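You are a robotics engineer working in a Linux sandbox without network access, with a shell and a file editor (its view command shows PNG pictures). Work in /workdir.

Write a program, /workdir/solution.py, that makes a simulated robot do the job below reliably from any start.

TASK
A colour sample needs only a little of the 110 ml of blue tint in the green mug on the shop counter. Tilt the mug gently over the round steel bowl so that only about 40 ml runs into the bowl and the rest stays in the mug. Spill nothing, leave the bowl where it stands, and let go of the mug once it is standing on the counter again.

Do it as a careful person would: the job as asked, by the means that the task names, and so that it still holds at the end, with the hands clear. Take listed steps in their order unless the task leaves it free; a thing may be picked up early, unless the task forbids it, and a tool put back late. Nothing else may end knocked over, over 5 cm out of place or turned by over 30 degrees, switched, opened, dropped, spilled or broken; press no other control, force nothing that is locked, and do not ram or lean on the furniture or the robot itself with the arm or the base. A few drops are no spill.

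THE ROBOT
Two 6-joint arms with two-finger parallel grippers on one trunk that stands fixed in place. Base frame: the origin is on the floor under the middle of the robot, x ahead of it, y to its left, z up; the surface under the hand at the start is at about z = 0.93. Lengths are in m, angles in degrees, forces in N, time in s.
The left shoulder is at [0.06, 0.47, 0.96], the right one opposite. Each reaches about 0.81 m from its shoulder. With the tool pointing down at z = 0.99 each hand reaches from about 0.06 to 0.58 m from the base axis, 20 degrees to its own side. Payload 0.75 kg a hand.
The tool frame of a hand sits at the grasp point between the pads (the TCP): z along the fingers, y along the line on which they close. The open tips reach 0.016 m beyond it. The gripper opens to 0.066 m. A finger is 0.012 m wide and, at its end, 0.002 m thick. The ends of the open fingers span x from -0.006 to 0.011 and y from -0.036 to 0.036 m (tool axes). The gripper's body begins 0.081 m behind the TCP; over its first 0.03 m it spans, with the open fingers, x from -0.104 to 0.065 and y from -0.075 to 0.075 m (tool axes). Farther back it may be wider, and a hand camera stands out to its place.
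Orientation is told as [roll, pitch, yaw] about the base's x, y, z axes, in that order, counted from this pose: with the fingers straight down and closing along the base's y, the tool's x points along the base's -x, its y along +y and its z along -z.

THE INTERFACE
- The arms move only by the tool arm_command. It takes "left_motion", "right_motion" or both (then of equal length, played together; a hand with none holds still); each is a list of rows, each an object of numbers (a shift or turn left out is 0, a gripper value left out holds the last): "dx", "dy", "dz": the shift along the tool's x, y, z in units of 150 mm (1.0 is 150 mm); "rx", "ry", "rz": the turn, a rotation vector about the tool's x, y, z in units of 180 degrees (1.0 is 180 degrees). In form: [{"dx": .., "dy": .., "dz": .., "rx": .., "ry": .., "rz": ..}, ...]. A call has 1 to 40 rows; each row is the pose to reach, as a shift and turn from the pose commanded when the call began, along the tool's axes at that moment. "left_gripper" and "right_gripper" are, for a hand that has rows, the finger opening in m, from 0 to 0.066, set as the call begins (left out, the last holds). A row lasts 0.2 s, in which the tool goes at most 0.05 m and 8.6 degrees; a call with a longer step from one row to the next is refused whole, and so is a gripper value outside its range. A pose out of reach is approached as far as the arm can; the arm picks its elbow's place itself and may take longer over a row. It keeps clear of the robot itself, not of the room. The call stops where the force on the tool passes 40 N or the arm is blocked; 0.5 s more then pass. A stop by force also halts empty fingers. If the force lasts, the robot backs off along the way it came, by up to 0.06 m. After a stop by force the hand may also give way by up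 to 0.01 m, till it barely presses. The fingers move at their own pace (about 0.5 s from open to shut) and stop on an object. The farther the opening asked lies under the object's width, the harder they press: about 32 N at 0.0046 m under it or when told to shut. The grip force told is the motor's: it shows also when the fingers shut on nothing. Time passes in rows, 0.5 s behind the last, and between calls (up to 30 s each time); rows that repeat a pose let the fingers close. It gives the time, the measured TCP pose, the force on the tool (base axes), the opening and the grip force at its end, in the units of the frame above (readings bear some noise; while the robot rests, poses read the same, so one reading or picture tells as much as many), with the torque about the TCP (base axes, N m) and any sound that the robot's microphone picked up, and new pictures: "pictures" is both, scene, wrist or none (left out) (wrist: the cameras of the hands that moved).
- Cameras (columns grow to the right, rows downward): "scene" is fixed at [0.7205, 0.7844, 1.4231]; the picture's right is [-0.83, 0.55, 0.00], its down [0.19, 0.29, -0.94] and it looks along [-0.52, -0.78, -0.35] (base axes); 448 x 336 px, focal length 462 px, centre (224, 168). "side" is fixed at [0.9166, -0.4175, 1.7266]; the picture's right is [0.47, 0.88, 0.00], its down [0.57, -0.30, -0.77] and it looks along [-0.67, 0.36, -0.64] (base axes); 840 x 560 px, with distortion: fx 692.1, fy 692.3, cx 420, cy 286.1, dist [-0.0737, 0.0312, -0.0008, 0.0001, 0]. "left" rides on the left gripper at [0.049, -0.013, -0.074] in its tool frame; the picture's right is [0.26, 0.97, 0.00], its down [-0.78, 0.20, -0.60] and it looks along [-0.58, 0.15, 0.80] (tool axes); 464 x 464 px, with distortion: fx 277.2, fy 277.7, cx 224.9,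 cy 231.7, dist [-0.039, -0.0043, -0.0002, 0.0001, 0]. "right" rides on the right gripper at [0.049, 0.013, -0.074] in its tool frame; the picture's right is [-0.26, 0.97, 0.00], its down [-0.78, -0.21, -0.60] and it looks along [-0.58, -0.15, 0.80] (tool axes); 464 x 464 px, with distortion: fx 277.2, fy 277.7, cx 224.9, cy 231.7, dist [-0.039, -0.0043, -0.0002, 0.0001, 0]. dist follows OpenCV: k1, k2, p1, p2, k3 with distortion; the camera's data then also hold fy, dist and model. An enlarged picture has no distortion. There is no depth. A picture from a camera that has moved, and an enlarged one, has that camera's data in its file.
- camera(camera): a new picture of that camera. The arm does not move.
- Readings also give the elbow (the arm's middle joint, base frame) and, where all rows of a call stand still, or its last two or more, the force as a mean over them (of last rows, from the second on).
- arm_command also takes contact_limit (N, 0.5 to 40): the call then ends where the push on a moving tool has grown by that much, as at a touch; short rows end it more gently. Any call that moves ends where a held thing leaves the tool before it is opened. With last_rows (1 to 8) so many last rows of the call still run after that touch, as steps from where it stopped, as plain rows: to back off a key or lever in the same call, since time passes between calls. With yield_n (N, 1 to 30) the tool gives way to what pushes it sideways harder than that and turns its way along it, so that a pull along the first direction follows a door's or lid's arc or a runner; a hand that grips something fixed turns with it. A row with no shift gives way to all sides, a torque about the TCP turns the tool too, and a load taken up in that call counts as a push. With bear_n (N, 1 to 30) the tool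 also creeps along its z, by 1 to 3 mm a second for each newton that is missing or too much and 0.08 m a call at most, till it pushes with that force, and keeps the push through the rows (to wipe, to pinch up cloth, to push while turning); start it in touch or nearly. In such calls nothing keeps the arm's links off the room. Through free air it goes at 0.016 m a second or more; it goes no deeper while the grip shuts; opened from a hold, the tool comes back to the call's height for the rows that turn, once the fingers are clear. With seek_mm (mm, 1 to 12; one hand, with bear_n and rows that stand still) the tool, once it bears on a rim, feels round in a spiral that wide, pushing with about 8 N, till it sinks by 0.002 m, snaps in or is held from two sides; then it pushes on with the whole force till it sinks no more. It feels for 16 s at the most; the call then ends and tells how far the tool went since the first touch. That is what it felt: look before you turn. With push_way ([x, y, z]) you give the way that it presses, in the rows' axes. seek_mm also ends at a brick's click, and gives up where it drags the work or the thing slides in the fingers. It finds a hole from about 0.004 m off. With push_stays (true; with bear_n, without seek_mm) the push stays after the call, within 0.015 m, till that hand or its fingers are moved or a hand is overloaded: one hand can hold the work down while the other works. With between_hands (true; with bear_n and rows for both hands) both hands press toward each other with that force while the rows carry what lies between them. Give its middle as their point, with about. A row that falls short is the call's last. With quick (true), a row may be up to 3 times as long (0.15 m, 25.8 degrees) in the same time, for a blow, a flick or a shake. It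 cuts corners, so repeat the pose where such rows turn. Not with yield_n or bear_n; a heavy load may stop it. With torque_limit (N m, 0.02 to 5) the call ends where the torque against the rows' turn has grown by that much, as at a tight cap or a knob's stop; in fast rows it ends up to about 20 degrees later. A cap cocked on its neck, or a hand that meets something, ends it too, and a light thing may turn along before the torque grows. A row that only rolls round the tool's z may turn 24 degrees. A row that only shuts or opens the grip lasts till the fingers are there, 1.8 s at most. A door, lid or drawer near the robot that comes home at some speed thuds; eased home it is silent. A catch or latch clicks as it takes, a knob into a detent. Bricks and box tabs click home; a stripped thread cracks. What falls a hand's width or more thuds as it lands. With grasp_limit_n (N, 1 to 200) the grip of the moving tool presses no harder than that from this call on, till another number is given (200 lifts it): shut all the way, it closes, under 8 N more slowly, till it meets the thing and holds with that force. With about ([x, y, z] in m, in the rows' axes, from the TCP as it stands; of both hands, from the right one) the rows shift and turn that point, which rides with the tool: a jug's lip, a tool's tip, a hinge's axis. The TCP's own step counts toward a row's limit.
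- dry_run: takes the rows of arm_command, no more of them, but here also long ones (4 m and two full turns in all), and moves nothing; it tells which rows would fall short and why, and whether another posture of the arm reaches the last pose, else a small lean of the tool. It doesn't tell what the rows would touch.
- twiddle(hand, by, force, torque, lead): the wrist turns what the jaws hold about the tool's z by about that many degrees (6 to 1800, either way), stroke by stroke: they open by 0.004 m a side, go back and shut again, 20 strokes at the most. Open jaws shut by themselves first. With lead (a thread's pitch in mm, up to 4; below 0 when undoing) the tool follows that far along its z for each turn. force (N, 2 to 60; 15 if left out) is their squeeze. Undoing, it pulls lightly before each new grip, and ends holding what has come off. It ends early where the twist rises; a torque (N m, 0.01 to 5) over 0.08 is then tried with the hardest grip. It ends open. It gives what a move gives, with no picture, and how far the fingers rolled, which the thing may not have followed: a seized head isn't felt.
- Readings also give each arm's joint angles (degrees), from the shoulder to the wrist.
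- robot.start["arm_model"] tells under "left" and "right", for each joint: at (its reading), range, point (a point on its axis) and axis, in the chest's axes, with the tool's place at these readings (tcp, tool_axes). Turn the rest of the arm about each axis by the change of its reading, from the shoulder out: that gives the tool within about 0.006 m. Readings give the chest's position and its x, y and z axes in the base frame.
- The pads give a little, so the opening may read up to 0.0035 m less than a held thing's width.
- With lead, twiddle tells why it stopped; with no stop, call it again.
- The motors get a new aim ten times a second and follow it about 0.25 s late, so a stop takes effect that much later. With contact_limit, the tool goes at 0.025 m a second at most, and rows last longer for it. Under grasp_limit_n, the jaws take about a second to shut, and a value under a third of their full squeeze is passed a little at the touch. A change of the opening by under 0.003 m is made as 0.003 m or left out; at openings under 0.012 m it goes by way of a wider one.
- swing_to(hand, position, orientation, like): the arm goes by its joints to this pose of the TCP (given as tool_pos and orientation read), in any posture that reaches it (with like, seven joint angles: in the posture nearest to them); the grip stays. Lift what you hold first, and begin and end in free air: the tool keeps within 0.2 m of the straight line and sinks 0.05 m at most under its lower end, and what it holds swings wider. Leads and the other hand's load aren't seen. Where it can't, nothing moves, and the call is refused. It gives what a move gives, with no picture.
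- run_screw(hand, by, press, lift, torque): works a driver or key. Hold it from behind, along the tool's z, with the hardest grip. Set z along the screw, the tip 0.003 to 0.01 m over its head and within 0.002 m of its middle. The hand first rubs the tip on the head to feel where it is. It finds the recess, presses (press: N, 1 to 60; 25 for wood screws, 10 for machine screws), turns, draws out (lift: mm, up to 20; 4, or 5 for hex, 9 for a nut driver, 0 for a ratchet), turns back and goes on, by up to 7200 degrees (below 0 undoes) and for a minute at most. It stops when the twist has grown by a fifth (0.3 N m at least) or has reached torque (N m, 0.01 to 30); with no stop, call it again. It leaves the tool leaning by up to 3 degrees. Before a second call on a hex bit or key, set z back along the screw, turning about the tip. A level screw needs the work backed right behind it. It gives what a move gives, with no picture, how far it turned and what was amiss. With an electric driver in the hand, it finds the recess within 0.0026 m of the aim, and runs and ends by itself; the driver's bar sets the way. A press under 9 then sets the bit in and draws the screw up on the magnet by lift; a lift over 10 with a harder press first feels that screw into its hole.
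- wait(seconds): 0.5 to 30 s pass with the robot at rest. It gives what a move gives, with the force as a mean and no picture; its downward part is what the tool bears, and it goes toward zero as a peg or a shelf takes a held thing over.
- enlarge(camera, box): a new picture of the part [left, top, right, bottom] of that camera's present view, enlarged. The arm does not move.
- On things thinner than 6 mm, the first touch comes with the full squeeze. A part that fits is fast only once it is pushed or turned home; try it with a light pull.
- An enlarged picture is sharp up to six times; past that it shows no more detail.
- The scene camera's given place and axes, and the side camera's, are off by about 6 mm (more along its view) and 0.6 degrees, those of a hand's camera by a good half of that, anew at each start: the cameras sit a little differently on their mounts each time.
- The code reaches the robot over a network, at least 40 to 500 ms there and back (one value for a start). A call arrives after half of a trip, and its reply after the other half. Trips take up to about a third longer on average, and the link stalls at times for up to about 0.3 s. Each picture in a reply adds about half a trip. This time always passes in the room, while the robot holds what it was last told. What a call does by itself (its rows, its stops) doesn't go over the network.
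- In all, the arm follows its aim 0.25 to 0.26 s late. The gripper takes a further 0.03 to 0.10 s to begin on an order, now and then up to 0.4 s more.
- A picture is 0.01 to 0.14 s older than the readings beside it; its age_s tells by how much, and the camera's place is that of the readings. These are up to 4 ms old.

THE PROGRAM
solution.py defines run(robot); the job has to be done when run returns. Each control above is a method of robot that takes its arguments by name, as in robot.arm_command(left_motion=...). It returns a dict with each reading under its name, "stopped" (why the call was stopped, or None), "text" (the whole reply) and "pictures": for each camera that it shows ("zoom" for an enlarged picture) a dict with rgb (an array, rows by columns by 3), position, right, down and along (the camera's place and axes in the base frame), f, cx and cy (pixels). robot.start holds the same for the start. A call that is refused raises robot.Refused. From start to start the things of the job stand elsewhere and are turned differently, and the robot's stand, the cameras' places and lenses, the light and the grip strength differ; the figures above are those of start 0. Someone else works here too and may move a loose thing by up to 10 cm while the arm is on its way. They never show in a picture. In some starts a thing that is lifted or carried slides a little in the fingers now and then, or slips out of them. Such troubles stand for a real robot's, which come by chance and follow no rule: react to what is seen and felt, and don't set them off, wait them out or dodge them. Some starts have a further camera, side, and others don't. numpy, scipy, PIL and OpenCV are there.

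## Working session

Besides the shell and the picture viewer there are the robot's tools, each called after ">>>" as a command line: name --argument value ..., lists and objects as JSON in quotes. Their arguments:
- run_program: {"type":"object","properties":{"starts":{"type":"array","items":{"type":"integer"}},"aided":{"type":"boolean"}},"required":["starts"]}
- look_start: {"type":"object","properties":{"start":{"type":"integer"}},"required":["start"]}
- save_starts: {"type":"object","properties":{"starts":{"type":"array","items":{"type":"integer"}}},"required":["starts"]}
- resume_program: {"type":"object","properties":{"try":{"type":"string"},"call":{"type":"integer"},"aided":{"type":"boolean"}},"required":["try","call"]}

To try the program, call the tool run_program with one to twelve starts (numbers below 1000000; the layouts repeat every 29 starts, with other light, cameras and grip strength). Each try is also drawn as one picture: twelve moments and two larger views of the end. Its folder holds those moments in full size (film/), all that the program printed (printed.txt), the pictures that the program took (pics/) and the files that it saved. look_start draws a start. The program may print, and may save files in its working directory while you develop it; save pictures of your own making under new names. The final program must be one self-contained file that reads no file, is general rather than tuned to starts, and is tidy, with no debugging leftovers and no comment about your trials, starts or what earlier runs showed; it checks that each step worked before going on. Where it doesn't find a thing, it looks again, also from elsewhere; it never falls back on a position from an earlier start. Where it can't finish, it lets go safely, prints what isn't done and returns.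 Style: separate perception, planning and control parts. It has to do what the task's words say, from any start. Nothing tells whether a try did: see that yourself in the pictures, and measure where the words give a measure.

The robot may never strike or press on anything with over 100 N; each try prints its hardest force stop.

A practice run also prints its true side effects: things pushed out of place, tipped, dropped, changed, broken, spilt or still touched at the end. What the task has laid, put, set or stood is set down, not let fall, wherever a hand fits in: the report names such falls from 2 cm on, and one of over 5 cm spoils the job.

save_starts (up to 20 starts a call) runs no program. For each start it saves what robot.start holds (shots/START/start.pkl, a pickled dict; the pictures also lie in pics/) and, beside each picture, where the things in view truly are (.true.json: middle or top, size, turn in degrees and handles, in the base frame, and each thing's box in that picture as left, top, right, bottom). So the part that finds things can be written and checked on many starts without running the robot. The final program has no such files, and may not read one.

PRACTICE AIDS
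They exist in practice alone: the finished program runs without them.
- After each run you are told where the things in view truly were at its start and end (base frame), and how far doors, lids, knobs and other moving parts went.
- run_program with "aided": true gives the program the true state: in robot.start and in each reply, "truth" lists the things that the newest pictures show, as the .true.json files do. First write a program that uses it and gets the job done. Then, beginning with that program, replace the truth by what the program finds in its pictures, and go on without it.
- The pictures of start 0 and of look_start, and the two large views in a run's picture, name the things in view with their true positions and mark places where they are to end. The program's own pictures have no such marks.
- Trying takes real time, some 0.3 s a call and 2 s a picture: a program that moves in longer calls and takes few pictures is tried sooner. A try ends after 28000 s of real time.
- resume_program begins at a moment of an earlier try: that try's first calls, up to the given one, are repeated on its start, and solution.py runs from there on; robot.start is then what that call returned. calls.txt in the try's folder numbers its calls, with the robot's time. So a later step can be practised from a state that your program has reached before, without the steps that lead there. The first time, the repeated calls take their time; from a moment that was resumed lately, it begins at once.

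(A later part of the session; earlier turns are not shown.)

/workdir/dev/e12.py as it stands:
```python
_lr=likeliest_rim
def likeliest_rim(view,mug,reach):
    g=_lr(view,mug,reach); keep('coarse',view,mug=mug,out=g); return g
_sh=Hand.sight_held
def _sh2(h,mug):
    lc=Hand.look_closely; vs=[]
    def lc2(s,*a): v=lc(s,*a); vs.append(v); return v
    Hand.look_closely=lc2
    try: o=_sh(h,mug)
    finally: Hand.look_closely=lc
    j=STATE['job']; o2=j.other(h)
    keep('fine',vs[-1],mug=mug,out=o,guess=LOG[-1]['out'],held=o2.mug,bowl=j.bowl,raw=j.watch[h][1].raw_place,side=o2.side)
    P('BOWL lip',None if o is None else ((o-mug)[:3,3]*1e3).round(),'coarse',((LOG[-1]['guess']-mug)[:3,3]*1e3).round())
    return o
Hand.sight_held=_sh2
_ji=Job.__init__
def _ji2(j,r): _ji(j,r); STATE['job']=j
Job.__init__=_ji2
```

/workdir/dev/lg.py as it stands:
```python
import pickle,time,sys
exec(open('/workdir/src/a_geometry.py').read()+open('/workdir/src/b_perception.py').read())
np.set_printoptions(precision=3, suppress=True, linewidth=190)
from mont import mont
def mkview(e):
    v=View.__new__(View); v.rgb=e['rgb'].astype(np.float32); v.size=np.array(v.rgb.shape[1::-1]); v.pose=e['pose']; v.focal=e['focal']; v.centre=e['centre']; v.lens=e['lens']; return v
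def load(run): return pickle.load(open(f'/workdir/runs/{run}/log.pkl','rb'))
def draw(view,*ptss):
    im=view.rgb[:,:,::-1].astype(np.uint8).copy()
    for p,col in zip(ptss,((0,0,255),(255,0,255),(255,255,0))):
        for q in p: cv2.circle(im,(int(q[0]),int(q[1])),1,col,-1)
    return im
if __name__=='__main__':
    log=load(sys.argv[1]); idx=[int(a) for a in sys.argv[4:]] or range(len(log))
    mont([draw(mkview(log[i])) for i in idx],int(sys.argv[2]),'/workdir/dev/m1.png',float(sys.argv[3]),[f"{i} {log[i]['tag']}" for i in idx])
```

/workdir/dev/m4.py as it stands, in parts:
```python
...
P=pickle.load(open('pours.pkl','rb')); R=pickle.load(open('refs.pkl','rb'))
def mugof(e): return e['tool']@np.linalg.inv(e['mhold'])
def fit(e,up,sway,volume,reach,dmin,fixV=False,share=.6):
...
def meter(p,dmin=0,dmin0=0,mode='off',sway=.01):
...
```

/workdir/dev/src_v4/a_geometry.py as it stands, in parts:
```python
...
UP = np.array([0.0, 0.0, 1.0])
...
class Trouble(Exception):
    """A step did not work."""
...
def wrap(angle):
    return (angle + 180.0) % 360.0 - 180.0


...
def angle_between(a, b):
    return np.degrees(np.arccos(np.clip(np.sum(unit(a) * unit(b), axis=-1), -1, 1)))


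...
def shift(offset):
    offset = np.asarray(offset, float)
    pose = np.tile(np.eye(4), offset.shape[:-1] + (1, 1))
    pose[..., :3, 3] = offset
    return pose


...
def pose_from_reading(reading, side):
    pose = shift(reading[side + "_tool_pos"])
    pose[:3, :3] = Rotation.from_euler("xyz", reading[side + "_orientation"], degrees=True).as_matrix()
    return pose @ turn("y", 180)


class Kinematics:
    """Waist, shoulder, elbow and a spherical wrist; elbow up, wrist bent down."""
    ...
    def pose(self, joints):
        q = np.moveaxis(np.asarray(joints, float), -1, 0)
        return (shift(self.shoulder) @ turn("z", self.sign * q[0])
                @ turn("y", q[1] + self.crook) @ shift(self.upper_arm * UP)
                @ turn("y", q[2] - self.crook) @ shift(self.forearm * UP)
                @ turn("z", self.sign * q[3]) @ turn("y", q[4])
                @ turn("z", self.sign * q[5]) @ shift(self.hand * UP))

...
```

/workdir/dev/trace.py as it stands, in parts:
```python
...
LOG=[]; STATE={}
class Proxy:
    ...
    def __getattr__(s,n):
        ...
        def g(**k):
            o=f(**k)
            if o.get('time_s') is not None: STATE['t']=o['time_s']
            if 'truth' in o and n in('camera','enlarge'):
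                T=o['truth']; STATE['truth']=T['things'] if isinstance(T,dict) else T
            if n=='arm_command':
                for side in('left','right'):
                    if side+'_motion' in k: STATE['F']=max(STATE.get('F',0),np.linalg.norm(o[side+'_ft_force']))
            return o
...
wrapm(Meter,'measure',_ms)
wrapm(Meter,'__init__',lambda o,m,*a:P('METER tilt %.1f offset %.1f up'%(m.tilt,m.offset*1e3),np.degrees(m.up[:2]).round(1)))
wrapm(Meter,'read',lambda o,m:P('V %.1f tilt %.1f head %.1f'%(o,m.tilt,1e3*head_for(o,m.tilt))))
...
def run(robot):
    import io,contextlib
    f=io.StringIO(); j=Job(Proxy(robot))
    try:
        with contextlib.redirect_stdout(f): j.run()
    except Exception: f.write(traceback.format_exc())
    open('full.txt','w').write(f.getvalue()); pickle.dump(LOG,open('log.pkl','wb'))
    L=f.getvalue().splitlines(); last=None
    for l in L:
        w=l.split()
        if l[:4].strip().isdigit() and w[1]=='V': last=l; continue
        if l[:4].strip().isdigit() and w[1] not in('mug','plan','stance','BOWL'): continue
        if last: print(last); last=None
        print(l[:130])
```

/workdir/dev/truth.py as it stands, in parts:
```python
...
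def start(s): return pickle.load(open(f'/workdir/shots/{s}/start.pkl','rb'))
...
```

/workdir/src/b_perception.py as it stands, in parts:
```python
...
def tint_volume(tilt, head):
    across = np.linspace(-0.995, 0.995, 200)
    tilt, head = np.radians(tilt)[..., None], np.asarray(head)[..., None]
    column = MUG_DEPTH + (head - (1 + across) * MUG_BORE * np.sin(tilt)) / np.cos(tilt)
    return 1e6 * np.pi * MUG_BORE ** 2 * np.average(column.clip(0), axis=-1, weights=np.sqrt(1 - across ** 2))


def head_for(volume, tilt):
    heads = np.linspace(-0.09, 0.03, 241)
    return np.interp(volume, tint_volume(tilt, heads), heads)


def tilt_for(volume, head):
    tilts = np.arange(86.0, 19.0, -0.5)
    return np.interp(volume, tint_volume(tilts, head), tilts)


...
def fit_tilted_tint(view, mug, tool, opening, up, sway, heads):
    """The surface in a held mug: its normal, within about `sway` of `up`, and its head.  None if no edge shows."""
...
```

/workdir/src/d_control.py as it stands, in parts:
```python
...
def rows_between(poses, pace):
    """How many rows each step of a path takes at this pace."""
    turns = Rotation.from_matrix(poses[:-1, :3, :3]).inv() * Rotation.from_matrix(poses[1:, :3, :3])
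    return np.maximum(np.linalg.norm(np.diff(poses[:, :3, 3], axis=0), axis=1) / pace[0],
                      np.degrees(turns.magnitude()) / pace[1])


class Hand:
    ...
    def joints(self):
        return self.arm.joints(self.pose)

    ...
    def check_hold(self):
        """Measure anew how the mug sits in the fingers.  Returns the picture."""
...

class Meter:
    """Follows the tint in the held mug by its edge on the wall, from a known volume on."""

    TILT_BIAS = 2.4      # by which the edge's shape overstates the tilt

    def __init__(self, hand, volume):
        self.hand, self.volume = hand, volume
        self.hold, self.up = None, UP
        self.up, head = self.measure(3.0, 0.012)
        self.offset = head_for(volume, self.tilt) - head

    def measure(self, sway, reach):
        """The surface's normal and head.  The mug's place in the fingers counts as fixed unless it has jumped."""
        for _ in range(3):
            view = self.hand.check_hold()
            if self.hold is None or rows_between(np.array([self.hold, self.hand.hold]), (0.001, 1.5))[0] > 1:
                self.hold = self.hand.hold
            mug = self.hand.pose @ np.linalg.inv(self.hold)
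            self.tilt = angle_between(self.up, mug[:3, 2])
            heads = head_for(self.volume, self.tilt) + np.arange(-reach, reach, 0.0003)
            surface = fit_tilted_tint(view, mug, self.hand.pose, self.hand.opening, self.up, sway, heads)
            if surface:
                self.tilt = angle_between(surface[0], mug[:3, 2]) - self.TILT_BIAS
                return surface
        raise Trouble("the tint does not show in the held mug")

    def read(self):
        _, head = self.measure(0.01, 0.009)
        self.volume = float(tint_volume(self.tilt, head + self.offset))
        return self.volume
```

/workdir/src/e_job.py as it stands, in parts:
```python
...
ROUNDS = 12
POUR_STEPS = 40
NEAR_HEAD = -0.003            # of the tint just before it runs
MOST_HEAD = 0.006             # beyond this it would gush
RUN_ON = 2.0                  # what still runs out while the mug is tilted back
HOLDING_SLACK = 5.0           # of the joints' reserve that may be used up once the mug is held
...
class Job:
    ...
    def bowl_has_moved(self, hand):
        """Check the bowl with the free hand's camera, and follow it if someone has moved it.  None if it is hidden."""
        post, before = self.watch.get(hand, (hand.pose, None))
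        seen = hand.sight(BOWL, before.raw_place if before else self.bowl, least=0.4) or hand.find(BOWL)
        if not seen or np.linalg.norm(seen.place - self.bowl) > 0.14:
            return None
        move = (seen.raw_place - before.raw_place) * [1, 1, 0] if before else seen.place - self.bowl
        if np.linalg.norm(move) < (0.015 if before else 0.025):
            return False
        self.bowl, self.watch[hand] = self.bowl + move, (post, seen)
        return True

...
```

```bash
cd /workdir/dev; cat > m5.py <<'E'
from m4 import *
def model(p,d):
    run,V0,V1,es=p
    t=np.array([e['t'] for e in es]); tl=np.array([angle_between(mugof(e)[:3,2],UP) for e in es])+d
    V=V0;o=[]
    for k in range(2,len(es)):
        dt=t[k]-t[k-1]
        for a in np.interp(np.linspace(0,dt,20),[dt-1.5,dt-.5],tl[k-1:k+1]):
            V-=dt/20*.6*max(1e3*head_for(V,a)-2,0)**2
        o.append(V)
    return np.array(o)
def job(i):
    p=P[i]; run,V0,V1,es=p; ds=[]
    for e in es[:3]:
        for sw in (3.,):
            up,head=fit(e,UP,sw,V0,.012,0); ds.append(tilt_for(V0,head)-angle_between(mugof(e)[:3,2],UP))
    dref=(R[i][1]-[angle_between(mugof(e)[:3,2],UP) for e in es])[0]
    m=np.array(meter(p,mode='vol'))-R[i][0][2:]; m0=np.array(meter(p))-R[i][0][2:]
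    return np.array(ds)-dref,[(model(p,d)-R[i][0][2:])[-2:].mean() for d in (ds[0],ds[1],np.mean(ds[:2]))]+[m[-2:].mean(),m0[-2:].mean()]
if __name__=='__main__':
    O=Pool(2).map(job,range(len(P)))
    for p,(d,e) in zip(P,O): print(p[0],d.round(1),np.round(e,1))
    E=np.array([o[1] for o in O]); print(E.mean(0),E.std(0)); print(np.corrcoef(E.T))
    for k in range(3):
        for j in (3,4): print(k,j,[(w,round((w*E[:,k]+(1-w)*E[:,j]).std(),2)) for w in (.3,.5)])
E
time python3 m5.py 2>&1 | grep -v Warn
```

```text
017_start14 [-0.   0.3  0. ] [ 0.1 -1.4 -0.6  2.1  1.8]
017_start29 [-0.5 -1.2 -0.9] [2.  4.7 3.4 5.4 5.3]
017_start4 [0.6 0.9 0.6] [-2.5 -3.5 -3.   2.5 -0.4]
017_start6 [-0.   0.2 -0.1] [-0.1 -1.  -0.5  1.6  1.9]
018_start26 [-0.3 -2.2 -4.2] [ 1.2  9.4  5.3 -4.4 -1.7]
018_start29 [-1.  -2.3 -2.7] [4.  9.3 6.6 4.3 3.6]
018_start5 [ 0.1 -1.9 -3.1] [-0.4  7.2  3.3  0.8  0.8]
019_start116 [0.5 2.  1.5] [-2.7 -9.3 -6.   0.8 -2.5]
019_start117 [-1.4  0.9  0.9] [ 6.4 -4.4  0.9  4.1  1.1]
019_start123 [-3.  -0.7 -2.7] [14.   3.   8.5 -1.7 -3.4]
019_start132 [0.7 0.7 0.6] [-2.8 -2.9 -2.8  4.9  1.5]
019_start136 [-0.8  0.3  0.2] [ 3.1 -1.6  0.7  1.  -1.2]
019_start139 [-2.  -2.  -2.4] [8.1 8.1 8.1 7.5 6.9]
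019_start142 [-2.5 -0.2 -1. ] [10.1  0.7  5.3  4.6  3.5]
019_start143 [1.4 1.5 0.8] [-6.4 -6.9 -6.7  4.2  3.2]
020_start117 [0.  0.6 0.4] [-0.2 -2.8 -1.5  1.1 -0.4]
020_start123 [-2.7 -3.4 -5.4] [12.7 16.4 14.6  1.6  1.1]
020_start124 [0.2 0.7 0.4] [-0.9 -3.5 -2.2 -0.7 -1.5]
020_start139 [-1.  -1.1 -1.2] [4.  4.2 4.1 4.  4.9]
020_start26 [-1.2 -0.1 -0.7] [4.7 0.3 2.5 1.5 1. ]
020_start5 [-0.7 -0.4 -0.6] [2.5 1.4 1.9 1.3 1.6]
020_start6 [0.2 0.4 0.2] [-1.1 -1.6 -1.4  2.4  2.7]
021_start0 [-0.9 -0.7 -1.3] [3.9 2.8 3.3 5.4 4.4]
021_start1 [1.6 0.8 0.6] [-7.6 -3.8 -5.7  3.5  6.7]
021_start1 [0.9 0.8 0.4] [-4.2 -3.6 -3.9 -1.3 -2.5]
021_start123 [1.  1.  0.6] [-4.5 -4.5 -4.5  0.8  1. ]
021_start137 [-0.   1.4  1.2] [-0.  -6.8 -3.4 -0.1 -1.8]
021_start26 [-1.7 -3.8 -3.8] [ 7.2 16.5 11.8  0.2  0.2]
021_start27 [0.3 1.  0.4] [-1.6 -4.3 -2.9  3.7  0.7]
021_start4 [-0.1  0.5  0.2] [ 0.2 -2.1 -1.   2.9  1.4]
021_start7 [-0.5 -1.4 -3.1] [2.  5.5 3.7 2.1 1.4]
[1.656 0.819 1.225 2.13  1.335] [5.056 6.28  5.134 2.418 2.579]
[[ 1.     0.638  0.882  0.047  0.   ]
 [ 0.638  1.     0.925 -0.025  0.208]
 [ 0.882  0.925  1.     0.008  0.127]
 [ 0.047 -0.025  0.008  1.     0.822]
 [ 0.     0.208  0.127  0.822  1.   ]]
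0 3 [(0.3, np.float64(2.32)), (0.5, np.float64(2.85))]
0 4 [(0.3, np.float64(2.36)), (0.5, np.float64(2.84))]
1 3 [(0.3, np.float64(2.5)), (0.5, np.float64(3.34))]
1 4 [(0.3, np.float64(2.87)), (0.5, np.float64(3.63))]
2 3 [(0.3, np.float64(2.3)), (0.5, np.float64(2.85))]
2 4 [(0.3, np.float64(2.52)), (0.5, np.float64(3.02))]
real	0m36.781s
user	1m8.022s
sys	0m3.231s
```

```bash
cd /workdir; python3 - <<'E'
p='src/d_control.py'; s=open(p).read()
a=s.index('class Meter:')
s=s[:a]+'''class Meter:
    """Follows the tint in the held mug by its edge on the wall, from a known volume on."""

    def __init__(self, hand, volume):
        self.hand, self.volume = hand, volume
        self.hold, self.up = None, UP
        self.bias = 0.0      # by which the edge's shape overstates the tilt
        self.up, head = self.measure(3.0, 0.012)
        self.bias = self.tilt - tilt_for(volume, head)
        self.tilt -= self.bias

    def measure(self, sway, reach):
        """The surface's normal and head.  The mug's place in the fingers counts as fixed unless it has jumped."""
        for _ in range(3):
            view = self.hand.check_hold()
            if self.hold is None or rows_between(np.array([self.hold, self.hand.hold]), (0.001, 1.5))[0] > 1:
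                self.hold = self.hand.hold
            mug = self.hand.pose @ np.linalg.inv(self.hold)
            heads = head_for(self.volume, angle_between(self.up, mug[:3, 2]) - self.bias) + np.arange(-reach, reach, 0.0003)
            surface = fit_tilted_tint(view, mug, self.hand.pose, self.hand.opening, self.up, sway, heads)
            if surface:
                self.tilt = angle_between(surface[0], mug[:3, 2]) - self.bias
                return surface
        raise Trouble("the tint does not show in the held mug")

    def read(self):
        _, head = self.measure(0.01, 0.009)
        self.volume = float(tint_volume(self.tilt, head))
        return self.volume
'''
open(p,'w').write(s)
p='src/e_job.py'; s=open(p).read()
s=s.replace('''        move = (seen.raw_place - before.raw_place) * [1, 1, 0] if before else seen.place - self.bowl
        if np.linalg.norm(move) < (0.015 if before else 0.025):
            return False
''','''        move = (seen.raw_place - before.raw_place) * [1, 1, 0] if before else seen.place - self.bowl
        if (angle_between(seen.raw_place - seen.camera, before.raw_place - seen.camera) < 1.2 if before
                else np.linalg.norm(move) < 0.025):
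            return False
''')
s=s.replace('POUR_STEPS = 40','POUR_STEPS = 25').replace('RUN_ON = 2.0 ','RUN_ON = 2.5 ')
open(p,'w').write(s)
p='dev/trace.py'; s=open(p).read()
s=s.replace("offset %.1f up'%(m.tilt,m.offset*1e3)","bias %.1f up'%(m.tilt,m.bias)")
s=s.replace('''                    if side+'_motion' in k: STATE['F']''','''                    if side+'_motion' in k and 'job' in STATE:
                        h=STATE['job'].hands[side=='right']
                        LOG.append(dict(tag='cmd',side=side,t=o['time_s'],F=o[side+'_ft_force'],M=o[side+'_moment'],q0=h.joints,aim0=h.aim,pose0=h.pose,rows=k[side+'_motion'],pose=pose_from_reading(o,side),drift=h.drift,stopped=o['stopped'],text=o['text'] if o['stopped'] else '',held=h.hold is not None))
                    if side+'_motion' in k: STATE['F']''')
s=s.replace("f=io.StringIO(); j=Job(Proxy(robot))","f=io.StringIO(); j=STATE['job']=Job(Proxy(robot))")
s=s.replace("'BOWL'): continue","'BOWL') or w[1:3]==['BOWL','lip']: continue")
open(p,'w').write(s)
E
./build.sh dev/trace.py dev/e12.py
```

```text
(no output)
```

>>> run_program --starts '[123,1]' --aided true

```text
start 123: the program ran to its end; ended at 163 s after 118 calls; force stops 13, the hardest at 40 N; side effects: mug tipped; mug is still touched; picture: runs/022_start123/film.png
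truly, at the start (base frame, m): mug middle [0.512, 0.189, 0.977], turned 84.0 degrees; cleaner bowl middle [0.436, -0.102, 0.965], turned -34.0 degrees; coat button middle [0.66, -0.49, 0.937], turned 0.0 degrees; coat button middle [0.66, -0.53, 0.937], turned 0.0 degrees; ribbon reel middle [0.675, 0.516, 0.944], turned 0.0 degrees; coat button middle [0.66, -0.57, 0.937], turned 0.0 degrees; ribbon reel middle [0.675, 0.401, 0.944], turned 0.0 degrees; button blank middle [0.663, -0.36, 0.937], turned 0.0 degrees; coat button middle [0.66, -0.61, 0.937], turned 0.0 degrees
truly, at the end (base frame, m): mug middle [0.501, -0.07, 1.015], turned -22.0 degrees; cleaner bowl middle [0.393, -0.106, 0.965], turned -29.0 degrees; brass eyelet middle [0.685, -0.024, 0.936], turned 0.0 degrees; eyelet dish middle [0.685, 0.0, 0.941], turned 90.0 degrees; brass eyelet middle [0.685, 0.022, 0.936], turned 0.0 degrees; leather luggage tag middle [0.67, -0.145, 0.931], turned 90.0 degrees; wool cone middle [0.675, 0.141, 0.99], turned 0.0 degrees; button blank middle [0.663, -0.3, 0.937], turned 0.0 degrees; leather disc middle [0.706, -0.3, 0.935], turned 0.0 degrees; wool cone middle [0.675, 0.256, 0.99], turned 0.0 degrees; blank dish middle [0.685, -0.325, 0.941], turned 90.0 degrees; button blank middle [0.663, -0.36, 0.937], turned 0.0 degrees; wool winder crank middle [0.835, 0.11, 0.985], turned to -0.0 degrees (shut 0.0, open 360.0); leather disc middle [0.706, -0.36, 0.935], turned 0.0 degrees; eyelet press ram middle [0.92, -0.1, 1.069], slid to 0.0 (shut 0.0, open 0.037); eyelet press punch middle [0.92, -0.1, 1.008], slid to -0.0 (shut 0.0, open 0.01)
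truly, parts that move: wool winder crank turns from 0 (shut) to 360 (open) degrees: -0 at the start, -0 to -0 on the way, -0 at the end; wool winder turntable turns from 0 (shut) to 360 (open) degrees: -0 at the start, -0 to -0 on the way, -0 at the end; ribbon meter crank turns from 0 (shut) to 360 (open) degrees: -0 at the start, -0 to -0 on the way, -0 at the end; eyelet press lever turns from 0 (shut) to 55 (open) degrees: -0 at the start, -0 to -0 on the way, -0 at the end; eyelet press ram slides from 0 (shut) to 37 (open) mm: 0 at the start, 0 to 0 on the way, 0 at the end; eyelet press punch slides from 0 (shut) to 10 (open) mm: -0 at the start, -0 to -0 on the way, -0 at the end
  25 mug left [0.502 0.172] hdl 88 V 108.5 rest 68.5
  25 plan left score 4.7 az -80 (array([0.412, 0.172]), 90)
  88 mug left [0.404 0.173] hdl 98 V 108.2 rest 68.2
  88 plan left score 7.2 az 60 False
 128 stance lip 125 heading 170 inset 30 [50. 56. 62. 68. 74.]
Beginning anew: the left arm was stopped: stopped in row 6 (left hand): the force on the tool passed its limit at 40 N (the readin
While freeing the hand, the left arm was stopped: stopped in row 6 (left hand): the force on the tool passed its limit at 40 N (th
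While freeing the hand, the left arm was stopped: stopped in row 3 (left hand): the force on the tool passed its limit at 40 N (th
While freeing the hand, the left arm was stopped: stopped in row 4 (left hand): the force on the tool passed its limit at 40 N (th
While freeing the hand, the left arm was stopped: stopped in row 3 (left hand): the force on the tool passed its limit at 40 N (th
While freeing the hand, the left arm was stopped: stopped in row 2 (left hand): the force on the tool passed its limit at 40 N (th
While freeing the hand, the left arm was stopped: stopped in row 3 (left hand): the force on the tool passed its limit at 40 N (th
While freeing the hand, the left arm was stopped: stopped in row 3 (left hand): the force on the tool passed its limit at 40 N (th
While freeing the hand, the left arm was stopped: stopped in row 3 (left hand): the force on the tool passed its limit at 40 N (th
While freeing the hand, the left arm was stopped: stopped in row 5 (left hand): the force on the tool passed its limit at 40 N (th
While freeing the hand, the left arm was stopped: stopped in row 3 (left hand): the force on the tool passed its limit at 40 N (th
While freeing the hand, the left arm was stopped: stopped in row 3 (left hand): the force on the tool passed its limit at 40 N (th
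While freeing the hand, the left arm was stopped: stopped in row 3 (left hand): the force on the tool passed its limit at 40 N (th
The left hand could not be freed from the mug.
Not done: about 0 ml of 40 ml have been poured.

start 1: the program ran to its end; ended at 156 s after 113 calls; force stops 0; side effects: none; picture: runs/022_start1/film.png
truly, at the start (base frame, m): mug middle [0.407, 0.217, 0.977], turned 71.0 degrees; cleaner bowl middle [0.38, -0.138, 0.965], turned 128.0 degrees; button blank middle [0.563, -0.46, 0.937], turned 0.0 degrees; button blank middle [0.563, -0.4, 0.937], turned 0.0 degrees; coat button middle [0.56, -0.59, 0.937], turned 0.0 degrees; blank dish middle [0.585, -0.425, 0.941], turned 90.0 degrees; coat button middle [0.56, -0.63, 0.937], turned 0.0 degrees; leather disc middle [0.606, -0.46, 0.935], turned 0.0 degrees; leather disc middle [0.606, -0.4, 0.935], turned 0.0 degrees; coat button middle [0.56, -0.67, 0.937], turned 0.0 degrees; coat button middle [0.61, -0.59, 0.937], turned 0.0 degrees; wool cone middle [0.632, 0.215, 0.99], turned 0.0 degrees; button dish middle [0.585, -0.65, 0.941], turned 90.0 degrees; wool cone middle [0.632, 0.1, 0.99], turned 0.0 degrees; coat button middle [0.61, -0.63, 0.937], turned 0.0 degrees; coat button middle [0.56, -0.71, 0.937], turned 0.0 degrees
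truly, at the end (base frame, m): mug middle [0.405, 0.218, 0.977], turned 78.0 degrees; cleaner bowl middle [0.38, -0.138, 0.965], turned 128.0 degrees
truly, parts that move: ribbon meter crank turns from 0 (shut) to 360 (open) degrees: -0 at the start, -0 to -0 on the way, -0 at the end; wool winder crank turns from 0 (shut) to 360 (open) degrees: -0 at the start, -0 to -0 on the way, -0 at the end; wool winder turntable turns from 0 (shut) to 360 (open) degrees: -0 at the start, -0 to -0 on the way, -0 at the end; eyelet press lever turns from 0 (shut) to 55 (open) degrees: -0 at the start, -0 to -0 on the way, -0 at the end; eyelet press ram slides from 0 (shut) to 37 (open) mm: 0 at the start, 0 to 0 on the way, 0 at the end; eyelet press punch slides from 0 (shut) to 10 (open) mm: -0 at the start, -0 to -0 on the way, -0 at the end
  27 mug left [0.393 0.209] hdl 76 V 99.1 rest 59.1
  27 plan left score 7.9 az 70 False
  68 stance lip 125 heading 160 inset 33 [51. 58. 64. 70. 76.]
 107 V 59.9 tilt 76.2 head 5.2
 144 mug left [0.393 0.208] hdl 82 V 54.4 rest 59.1
Done: about 45 ml of 40 ml have been poured.
```

```bash
cd /workdir/dev; cat > fr.py <<'E'
from lg import *
S=pickle.load(open('/workdir/shots/0/start.pkl','rb'))
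ARMS={s:Kinematics(S,s) for s in('left','right')}
def jac(arm,q):
    T=arm.pose(q); J=[]
    for k in range(6):
        d=np.zeros(6); d[k]=.01; U=arm.pose(q+d)
        J.append(np.r_[(U-T)[:3,3],Rotation.from_matrix(U[:3,:3]@T[:3,:3].T).as_rotvec()]/np.radians(.01))
    return np.array(J).T
def lastaim(e):
    r=e['rows'][-1]; st=shift(np.array([r['dx'],r['dy'],r['dz']])*.15); st[:3,:3]=Rotation.from_rotvec(np.array([r['rx'],r['ry'],r['rz']])*np.pi).as_matrix()
    arm=ARMS[e['side']]; return arm.joints(arm.pose(e['aim0'])@st)
if __name__=='__main__':
  np.set_printoptions(precision=1,suppress=True,linewidth=220)
  for e in load(sys.argv[1]):
    if e['tag']=='cmd' and e['side']==sys.argv[2] and float(sys.argv[3])<=e['t']<=float(sys.argv[4]):
        arm=ARMS[e['side']]; q=arm.joints(e['pose']); tau=jac(arm,q).T@np.r_[e['F'],e['M']]
        print('%.0f'%e['t'],'H' if e['held'] else '-','S' if e['stopped'] else ' ','n%2d'%len(e['rows']),'q4 %.0f'%q[2],'dq',wrap(q-e['q0']),'lead',wrap(lastaim(e)-q),'tau',tau,'F %.0f'%np.linalg.norm(e['F']),'z %.3f'%e['pose'][2,3])
E
python3 fr.py 022_start123 left 25 165; python3 - <<'E'
import pickle
L=pickle.load(open('/workdir/runs/022_start123/log.pkl','rb'))
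print([e['text'] for e in L if e['tag']=='cmd' and e['stopped']][0])
E
```

```text
25 -   n28 q4 61 dq [  -1.1   51.5  -27.3  -12.1   -8.8 -129.5] lead [-0.6  0.1 -0.3  0.3 -0.5 -0.4] tau [-0.1  2.5  6.3  0.6  4.8  0. ] F 22 z 1.134
34 -   n30 q4 50 dq [ -8.7   8.8 -10.4  16.    5.7 133.7] lead [-0.5  0.4 -0.7  0.8  0.1  0.1] tau [ 0.9  2.   5.4  0.   4.5 -0. ] F 23 z 1.111
41 -   n30 q4 36 dq [ -8.8  10.9 -13.9  16.3   6.8 135.9] lead [-0.3 -0.5  1.   0.5 -0.6 -0. ] tau [ 2.7  4.2  7.3 -0.   6.2 -0. ] F 35 z 1.097
43 -   n 9 q4 43 dq [-1.   0.8  7.2  4.3 -5.4 -2. ] lead [-0.3 -0.3  0.9  0.8 -0.7 -0.4] tau [ 0.5 -1.7 -0.8  0.3  0.3  0.1] F 4 z 1.058
46 -   n 9 q4 49 dq [ 1.7  1.2  6.3  0.1 -7.5 -1.6] lead [ 0.1  0.2  0.   0.9  0.1 -0.2] tau [-1.  -3.  -2.8  0.2 -1.1  0. ] F 9 z 1.015
47 -   n 4 q4 48 dq [-0.6  0.8 -1.4  0.7  1.4 -0.2] lead [-0.2  0.5 -1.   0.6  0.6  0. ] tau [ 3.6  2.7  6.7 -0.2  5.6  0. ] F 30 z 1.016
49 -   n 5 q4 47 dq [-0.2  0.6 -1.2  0.   1.1 -0.1] lead [-0.1 -0.1  0.   0.6 -0.2 -0. ] tau [ 2.6 -0.6  4.3  0.2  4.9 -0.1] F 27 z 1.016
52 H   n 8 q4 42 dq [ 0.8  0.7 -5.1 -2.1  3.   2.3] lead [ 0.2 -2.3  0.4  0.5 -0.8  0.2] tau [ 0.1  4.6  3.6 -0.7  1.5 -0.1] F 10 z 1.034
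55 H   n11 q4 43 dq [ 1.5 -0.9  1.4 -5.7 -0.5  2. ] lead [ 0.2 -3.4  0.2  0.5 -0.4  0.1] tau [-2.4 -0.3 -6.9 -0.  -7.5 -0. ] F 40 z 1.027
58 H   n11 q4 71 dq [  8.3 -21.1  28.7  -7.6  -6.5   5.4] lead [ 0.1 -2.6 -0.1  0.3 -0.   0.5] tau [-1.2  0.9 -5.5  0.1 -4.8 -0. ] F 26 z 1.050
60 H   n 5 q4 70 dq [-0.  -0.2 -0.7 -0.4  1.5  0.5] lead [ 0.  -0.4 -0.5  0.4 -0.2  0.4] tau [ 0.3  3.   5.2 -0.3  2.5 -0.1] F 16 z 1.055
62 H   n 8 q4 73 dq [ 0.   0.7  3.   0.  -4.1 -0.5] lead [-0.  -0.1  0.1  0.7 -0.2 -0. ] tau [-0.2 -1.2 -1.2 -0.1 -0.1 -0. ] F 4 z 1.034
65 H   n14 q4 76 dq [-0.   0.9  2.  -0.  -1.8 -0.5] lead [ 0.1  0.2  0.6  0.5 -0.4 -0.1] tau [-1.1 -3.5 -2.9  0.1 -0.6 -0.1] F 8 z 1.016
67 H   n 5 q4 76 dq [ 0.1  0.   0.2 -0.  -0.1  0.1] lead [ 0.   0.1  0.4  0.5 -0.3 -0.2] tau [-0.2 -2.1 -1.6  0.  -0.2 -0. ] F 5 z 1.014
70 -   n12 q4 66 dq [ -1.5  -0.8 -10.1   0.   12.4   0.7] lead [-0.4 -2.1 -0.5  0.5  0.1  0.2] tau [ 0.3  4.2  2.7 -0.1 -0.2 -0.1] F 10 z 1.073
72 -   n 5 q4 58 dq [-0.2  0.1 -7.2  0.2  5.4  0.8] lead [-0.2 -1.4 -0.1  0.3 -0.1  0.2] tau [ 0.6  3.5  4.3 -0.3  1.8 -0. ] F 15 z 1.110
79 -   n35 q4 88 dq [  28.2  -56.3   29.6  -12.4   -9.4 -145.8] lead [-2.2 -0.8  0.4  1.9 -0.4 -1.2] tau [ 0.5 -1.2 -4.5  0.4 -2.2  0. ] F 15 z 1.288
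88 -   n27 q4 78 dq [ -13.5   40.3  -10.6   -9.1   -4.8 -129.9] lead [-0.4  0.1 -0.3  0.4 -0.5 -0.2] tau [0.1 0.3 3.  0.4 2.6 0. ] F 11 z 1.134
94 -   n18 q4 52 dq [  9.7  23.7 -26.1 -10.9  35.5  78.6] lead [ 0.  -0.1 -0.3  0.4  0.1  0.5] tau [-1.8  1.4  4.6  0.3  3.2 -0.1] F 23 z 1.095
96 -   n10 q4 65 dq [ -4.1  -2.7  14.    6.2 -10.8   0.1] lead [-0.4 -2.3  0.6  0.7 -0.3 -0.1] tau [ 1.7 -0.1 -5.3 -0.1 -4.   0. ] F 25 z 1.040
99 -   n 8 q4 76 dq [-2.1 -2.8 10.5  0.2 -8.6  0.6] lead [-0.3 -2.2  0.5  0.2 -0.6  0.2] tau [ 1.7 -0.1 -5.4  0.  -3.8 -0.1] F 23 z 1.006
100 -   n 4 q4 76 dq [-0.2 -0.3  0.6 -0.7 -1.1 -0.3] lead [-0.3 -1.  -0.1  0.2 -0.1 -0.4] tau [ 0.3 -0.9 -3.6 -0.3 -1.9  0. ] F 14 z 1.006
102 -   n 5 q4 76 dq [ 0.  -0.1  0.2  0.2 -0.1 -0.1] lead [-0.3 -1.  -0.   0.2 -0.2 -0.3] tau [ 0.4  0.1 -0.6  0.2 -0.5  0. ] F 3 z 1.006
105 H   n 8 q4 72 dq [-0.1 -0.2 -4.3  0.2  4.5 -1.7] lead [-0.1 -0.6 -1.   0.1  0.4 -0.1] tau [-1.6  3.9  6.6  0.7  2.7 -0.1] F 23 z 1.030
107 H   n 6 q4 72 dq [-0.  -0.1  0.6  0.5 -1.2  0.7] lead [-0.1 -2.6  0.2  0.2 -0.4  0.4] tau [ 1.5  1.3 -4.3  0.  -3.7 -0.1] F 23 z 1.028
110 H   n11 q4 59 dq [  6.6   6.8 -13.  -11.1   4.8 -22.8] lead [ 0.1 -0.3 -0.8 -0.2 -0.  -0.1] tau [-2.7  3.7  7.2  1.1  4.4 -0.1] F 28 z 1.052
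113 H   n11 q4 50 dq [  4.9   6.2  -8.6 -11.5  -5.  -22.1] lead [ 0.1 -0.7 -0.4 -0.5 -0.7  0. ] tau [-3.8  3.5  7.   1.3  6.  -0.1] F 30 z 1.063
116 H   n11 q4 49 dq [  3.1   0.8  -0.3  -8.2 -15.4 -17.5] lead [ 0.1 -1.2 -0.  -0.4 -0.4 -0. ] tau [ 0.9 -0.1 -1.6 -0.1 -1.5 -0. ] F 10 z 1.082
119 H   n11 q4 46 dq [ -0.5  -0.   -2.4  -0.2 -19.6 -18.3] lead [-0.3 -2.6  0.  -0.1 -0.8  0.4] tau [ 2.5  2.5 -0.3  0.4 -1.8 -0.1] F 13 z 1.120
122 H   n11 q4 49 dq [ -3.2   1.    3.4   4.8 -29.8 -14.1] lead [-0.4 -1.1 -0.4  0.5 -1.   0.1] tau [-2.4  2.9  6.6  0.5  4.9 -0.1] F 30 z 1.129
124 H   n 5 q4 49 dq [-0.2  0.3  0.3  1.2 -0.7 -0.7] lead [-0.3 -1.  -0.1  0.1 -0.5  0.4] tau [-0.4  0.8  2.4  0.2  1.6 -0.1] F 13 z 1.125
126 H   n 7 q4 47 dq [ -0.5   4.   -3.  -10.    7.   11.5] lead [-0.2 -1.  -0.7 -0.3  0.1  0.7] tau [-4.1  2.4  6.2  0.9  4.9  0. ] F 34 z 1.101
128 H   n 4 q4 47 dq [ 0.  -0.2  0.3 -0.7  0.3  0.7] lead [ 0.  -2.2  0.4  0.  -1.1  0.4] tau [-0.2  2.4  1.   0.3 -0.1 -0. ] F 5 z 1.102
131 H   n 7 q4 51 dq [ 0.5 -0.3  5.1 -6.  -3.7  5.9] lead [ 0.2 -3.7  0.2 -0.5 -0.6  0.7] tau [ 3.1  5.  -1.5  0.2 -3.4  0. ] F 32 z 1.082
135 H S n10 q4 54 dq [ 0.2 -0.4  2.8 -3.8 -1.   3.4] lead [ 0.2 -5.7  2.4 -7.6 -1.2  7.4] tau [-2.6  3.   4.7  0.7  2.5 -0.1] F 19 z 1.074
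136 H   n 6 q4 48 dq [-0.6 -0.1 -5.6  8.8  3.  -7.8] lead [-0.1 -3.4 -1.   0.4  0.4 -0.5] tau [ 2.2 11.1  5.9  1.5 -0.3 -0.2] F 17 z 1.098
138 H   n 5 q4 48 dq [-0.   0.  -0.3  0.1  0.1 -0. ] lead [-0.1 -3.4 -0.7  0.4  0.3 -0.5] tau [ 1.8 10.3  4.8  1.2 -0.9 -0.2] F 18 z 1.099
140 H S n10 q4 45 dq [-0.7 -0.3 -2.7 11.2  6.9 -8.7] lead [ -2.3 -10.3  -3.1  16.4  12.7  -8.3] tau [ 0.5 -0.9 -1.7 -0.1 -1.1  0. ] F 10 z 1.092
142 H   n 5 q4 45 dq [-0.1 -0.   0.1  0.5 -0.1 -0.7] lead [-0.1 -3.7 -0.4 -0.   0.3  0.2] tau [ 4.2  7.2 -0.7  0.8 -4.5 -0. ] F 37 z 1.091
143 H S n13 q4 45 dq [-0.1 -0.2  0.4  1.   0.3 -0.9] lead [ -5.3 -12.6  -3.3  26.2  25.   -8. ] tau [-2.5  2.8  5.3  0.5  3.9 -0.1] F 25 z 1.089
145 H   n 6 q4 45 dq [-0.1 -0.1 -0.   0.1  0.1  0.3] lead [-0.  -3.8 -0.  -0.   0.1 -0.1] tau [ 2.   8.7  2.5  0.9 -2.1 -0.1] F 23 z 1.089
146 H S n13 q4 45 dq [-0.2 -0.3  0.5  1.7  0.3 -1.1] lead [ -5.1 -12.6  -3.1  24.8  24.6  -7.5] tau [ 0.2 -0.9 -1.3 -0.1 -0.6  0. ] F 6 z 1.086
147 H S n 5 q4 46 dq [ 0.1  0.   0.5 -0.4  0.3  0.1] lead [-0.1 -4.  -0.1  0.5 -0.3 -0.1] tau [-1.4  1.7  3.3  0.2  2.4 -0.1] F 16 z 1.082
149 H   n 5 q4 46 dq [-0.1 -0.   0.1  0.4  0.  -0.3] lead [ 0.  -4.   0.3 -0.4  0.1  0.3] tau [ 3.5  7.9  0.1  0.8 -4.2 -0.1] F 33 z 1.080
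150 H S n12 q4 46 dq [-0.1 -0.1  0.2  0.8  0.7 -0.5] lead [ -5.5 -13.   -3.6  25.2  25.1  -6.9] tau [-1.9  2.2  4.1  0.5  3.2  0. ] F 19 z 1.078
151 H S n 5 q4 47 dq [-0.  -0.5  1.6 -0.5 -0.6  0.6] lead [ 0.  -3.6 -1.1  0.2  0.7 -0.3] tau [-0.6  2.5  3.5  0.4  2.  -0.1] F 14 z 1.074
152 H S n 5 q4 48 dq [-0.  -0.   0.4  0.3  0.1 -0.2] lead [ 0.1 -4.1  0.1 -0.6 -0.   0.5] tau [-1.1  1.9  2.5  0.2  1.4 -0.1] F 10 z 1.070
153 H S n 5 q4 49 dq [-0.2  0.   0.9  0.  -0.3  0.2] lead [ 0.2 -4.1 -0.4 -0.3  0.4  0.2] tau [-0.5  1.2  0.5  0.1 -0.2 -0. ] F 3 z 1.064
155 H   n 5 q4 49 dq [-0.  -0.  -0.2  0.6  0.7 -0.6] lead [ 0.  -4.1  0.7 -0.9 -0.7  0.9] tau [ 2.9  8.6  0.2  0.8 -4.2 -0.1] F 34 z 1.063
156 H S n12 q4 48 dq [-0.7 -0.2 -0.8  5.2  5.  -2.4] lead [ -4.7 -12.4  -5.3  20.   20.6  -4.8] tau [-0.2 -0.4 -0.3 -0.   0.2  0. ] F 2 z 1.053
157 H S n 5 q4 49 dq [ 0.1 -0.1  0.7 -0.4 -0.5  0.4] lead [-0.1 -4.1  0.1 -0.2 -0.2  0.4] tau [-0.7  2.3  3.4  0.4  2.  -0.1] F 13 z 1.050
158 H S n 5 q4 50 dq [-0.  -0.   0.9 -0.2 -0.1  0.2] lead [ 0.  -4.2 -0.1 -0.5 -0.5  0.5] tau [-1.3  2.2  3.4  0.2  2.1 -0.1] F 13 z 1.044
160 H S n 5 q4 50 dq [-0.1 -0.1  0.7  0.1 -0.3  0. ] lead [ 0.2 -4.2  0.1 -0.8 -0.3  0.7] tau [-0.3  1.5  2.3  0.2  1.2 -0.1] F 9 z 1.040
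time_s: 134.7
left_tool_pos: [0.5067, -0.0698, 1.0736]
left_orientation: [-55.9, 55.6, 94.5]
left_ft_force: [-7.7, 16.0, -7.4]
left_moment: [-0.05, -0.14, -0.36]
left_width: 0.0077
left_finger_force: 32.9
left_joint angles: [59.2, 39.5, 0.0, 53.7, -63.2, 37.0, -139.6]
left_elbow: [0.1811, 0.2672, 1.154]
right_tool_pos: [0.2155, -0.3196, 1.2668]
right_orientation: [-10.5, -35.3, 61.7]
right_ft_force: [0.9, -0.1, -0.5]
right_moment: [0.01, 0.01, -0.04]
right_width: 0.066
right_finger_force: 0.1
right_joint angles: [44.3, -37.1, 0.0, 87.3, -0.3, 93.1, -14.2]
right_elbow: [-0.0361, -0.5629, 1.2348]
left joints allow a turn about the tool's z of: [30.0, -310.0]
chest position: [-0.0, -0.0001, 0.96]
chest axes: [[1.0, 0.0, -0.0001], [0.0, 1.0, 0.0], [0.0001, 0.0, 1.0]]
stops so far: 1, the hardest at 40 N
stopped in row 6 (left hand): the force on the tool passed its limit at 40 N (the readings are from after the stop); the commanded pose is now the measured one
```

```bash
cd /workdir/dev; cat > fr2.py <<'E'
from fr import *
import matplotlib; matplotlib.use('Agg'); import matplotlib.pyplot as plt
fig,ax=plt.subplots(4,3,figsize=(13,12))
for r,run in enumerate(sys.argv[1:3]):
    D=[]
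    for e in load(run):
        if e['tag']=='cmd' and e['side']=='left' and not e['stopped']:
            arm=ARMS['left']; q=arm.joints(e['pose']); J=jac(arm,q); F=np.array(e['F'])
            tt=J.T@np.r_[F,e['M']]; tw=J.T@np.r_[F,np.cross(-arm.hand*e['pose'][:3,2],F)]
            D.append((wrap(lastaim(e)-q)[:3],tt[:3],tw[:3],np.full(3,e['held']),wrap(q-e['q0'])[:3]))
    D=np.array(D,float)
    for k in range(3):
        for m in (0,1):
            ax[2*r+m,k].scatter(D[:,0,k],D[:,1+m,k],c=np.sign(D[:,4,k])*(abs(D[:,4,k])>1),cmap='brg',s=15+30*D[:,3,k]); ax[2*r+m,k].set_title('%s %s j%d'%(run,['tcp','wrist'][m],k)); ax[2*r+m,k].grid()
plt.tight_layout(); plt.savefig('m1.png',dpi=75)
E
python3 fr2.py 022_start123 022_start1
```

```text
Traceback (most recent call last):
  File "/workdir/dev/fr2.py", line 2, in <module>
    import matplotlib; matplotlib.use('Agg'); import matplotlib.pyplot as plt
    ^^^^^^^^^^^^^^^^^
ModuleNotFoundError: No module named 'matplotlib'
```

View /workdir/dev/m1.png

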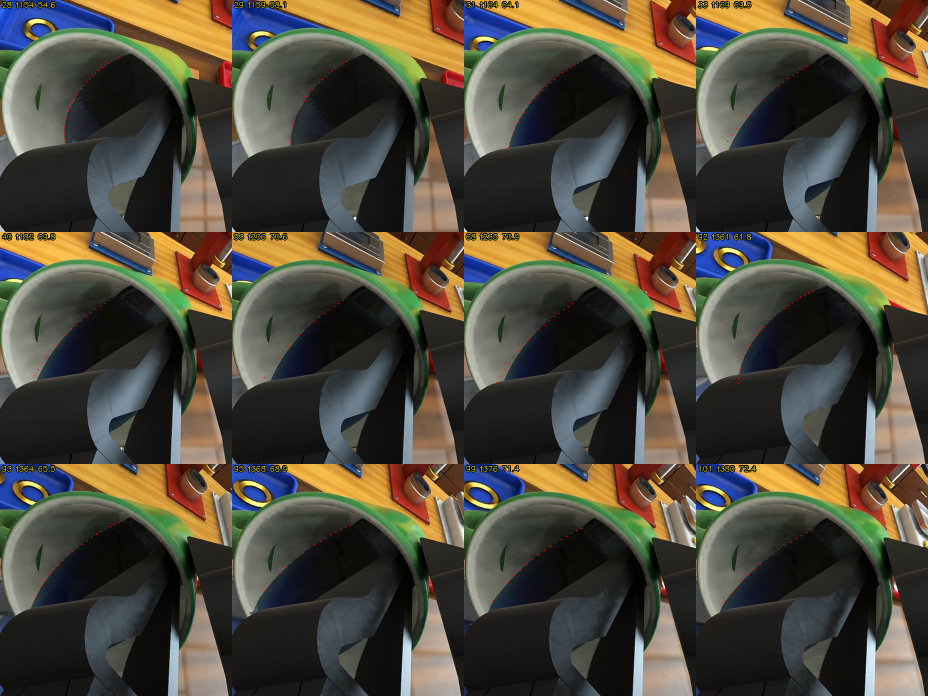

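```bash
cd /workdir/dev; cat > fr2.py <<'E'
from fr import *
np.set_printoptions(precision=2,suppress=True,linewidth=220)
for r,run in enumerate(sys.argv[1:]):
    D=[]
    for e in load(run):
        if e['tag']=='cmd' and e['side']=='left' and not e['stopped']:
            arm=ARMS['left']; q=arm.joints(e['pose']); J=jac(arm,q); F=np.array(e['F'])
            tt=J.T@np.r_[F,e['M']]; tw=J.T@np.r_[F,np.cross(-arm.hand*e['pose'][:3,2],F)]
            D.append((wrap(lastaim(e)-q),tt,tw,np.full(6,e['held']),wrap(q-e['q0'])))
    D=np.array(D,float); print(run,len(D))
    for m in (1,2):
        for k in range(3):
            A=np.c_[D[:,0],D[:,3,0],np.ones(len(D))]; c,*_=np.linalg.lstsq(A,D[:,m,k],rcond=None)
            print(['','tcp','wrist'][m],k,c,'sd %.2f res %.2f'%(D[:,m,k].std(),(A@c-D[:,m,k]).std()),'range',D[:,m,k].min().round(1),D[:,m,k].max().round(1))
E
python3 fr2.py 022_start123 022_start1
```

```text
022_start123 43
tcp 0 [-0.26 -0.74  1.17 -0.35  1.48 -0.09 -1.39  0.69] sd 1.92 res 1.50 range -4.1 4.2
tcp 1 [-0.2  -1.69 -2.82 -1.55  0.23 -1.06 -0.23  0.39] sd 3.42 res 1.97 range -3.5 11.1
tcp 2 [ 0.81  0.78 -5.8  -1.77 -2.68 -0.19 -0.75  2.49] sd 4.14 res 3.00 range -6.9 7.3
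wrist 0 [ 0.07 -0.16 -0.27  0.11 -0.29  0.1  -0.65  0.09] sd 0.50 res 0.43 range -1.1 1.2
wrist 1 [-0.88 -2.9   0.39 -0.45  2.43 -0.97  0.56 -1.89] sd 4.25 res 0.88 range -5.0 11.4
wrist 2 [ 0.14 -0.43 -2.58 -0.67 -0.48 -0.11  0.04  0.22] sd 1.87 res 1.26 range -2.3 4.5
022_start1 49
tcp 0 [ 0.28 -0.88  2.3   0.5   1.91 -0.44 -0.77  0.99] sd 1.86 res 0.81 range -4.2 3.5
tcp 1 [-0.61 -2.01 -4.28 -2.06 -1.42 -0.94 -0.55 -0.97] sd 2.75 res 0.96 range -6.1 7.6
tcp 2 [-2.27  0.16 -8.27 -2.76 -2.96  0.24  0.43 -2.86] sd 4.00 res 1.45 range -6.7 7.5
wrist 0 [ 0.17  0.06  0.29 -0.05 -0.11 -0.36 -0.02  0.13] sd 0.40 res 0.37 range -1.1 0.7
wrist 1 [ 0.48 -2.71 -0.47  0.16  0.69 -0.21 -1.35  0.56] sd 3.29 res 0.80 range -5.0 7.6
wrist 2 [-1.18 -0.55 -4.46 -0.54 -0.85  0.98 -0.37 -1.33] sd 1.93 res 0.76 range -5.6 4.0
```

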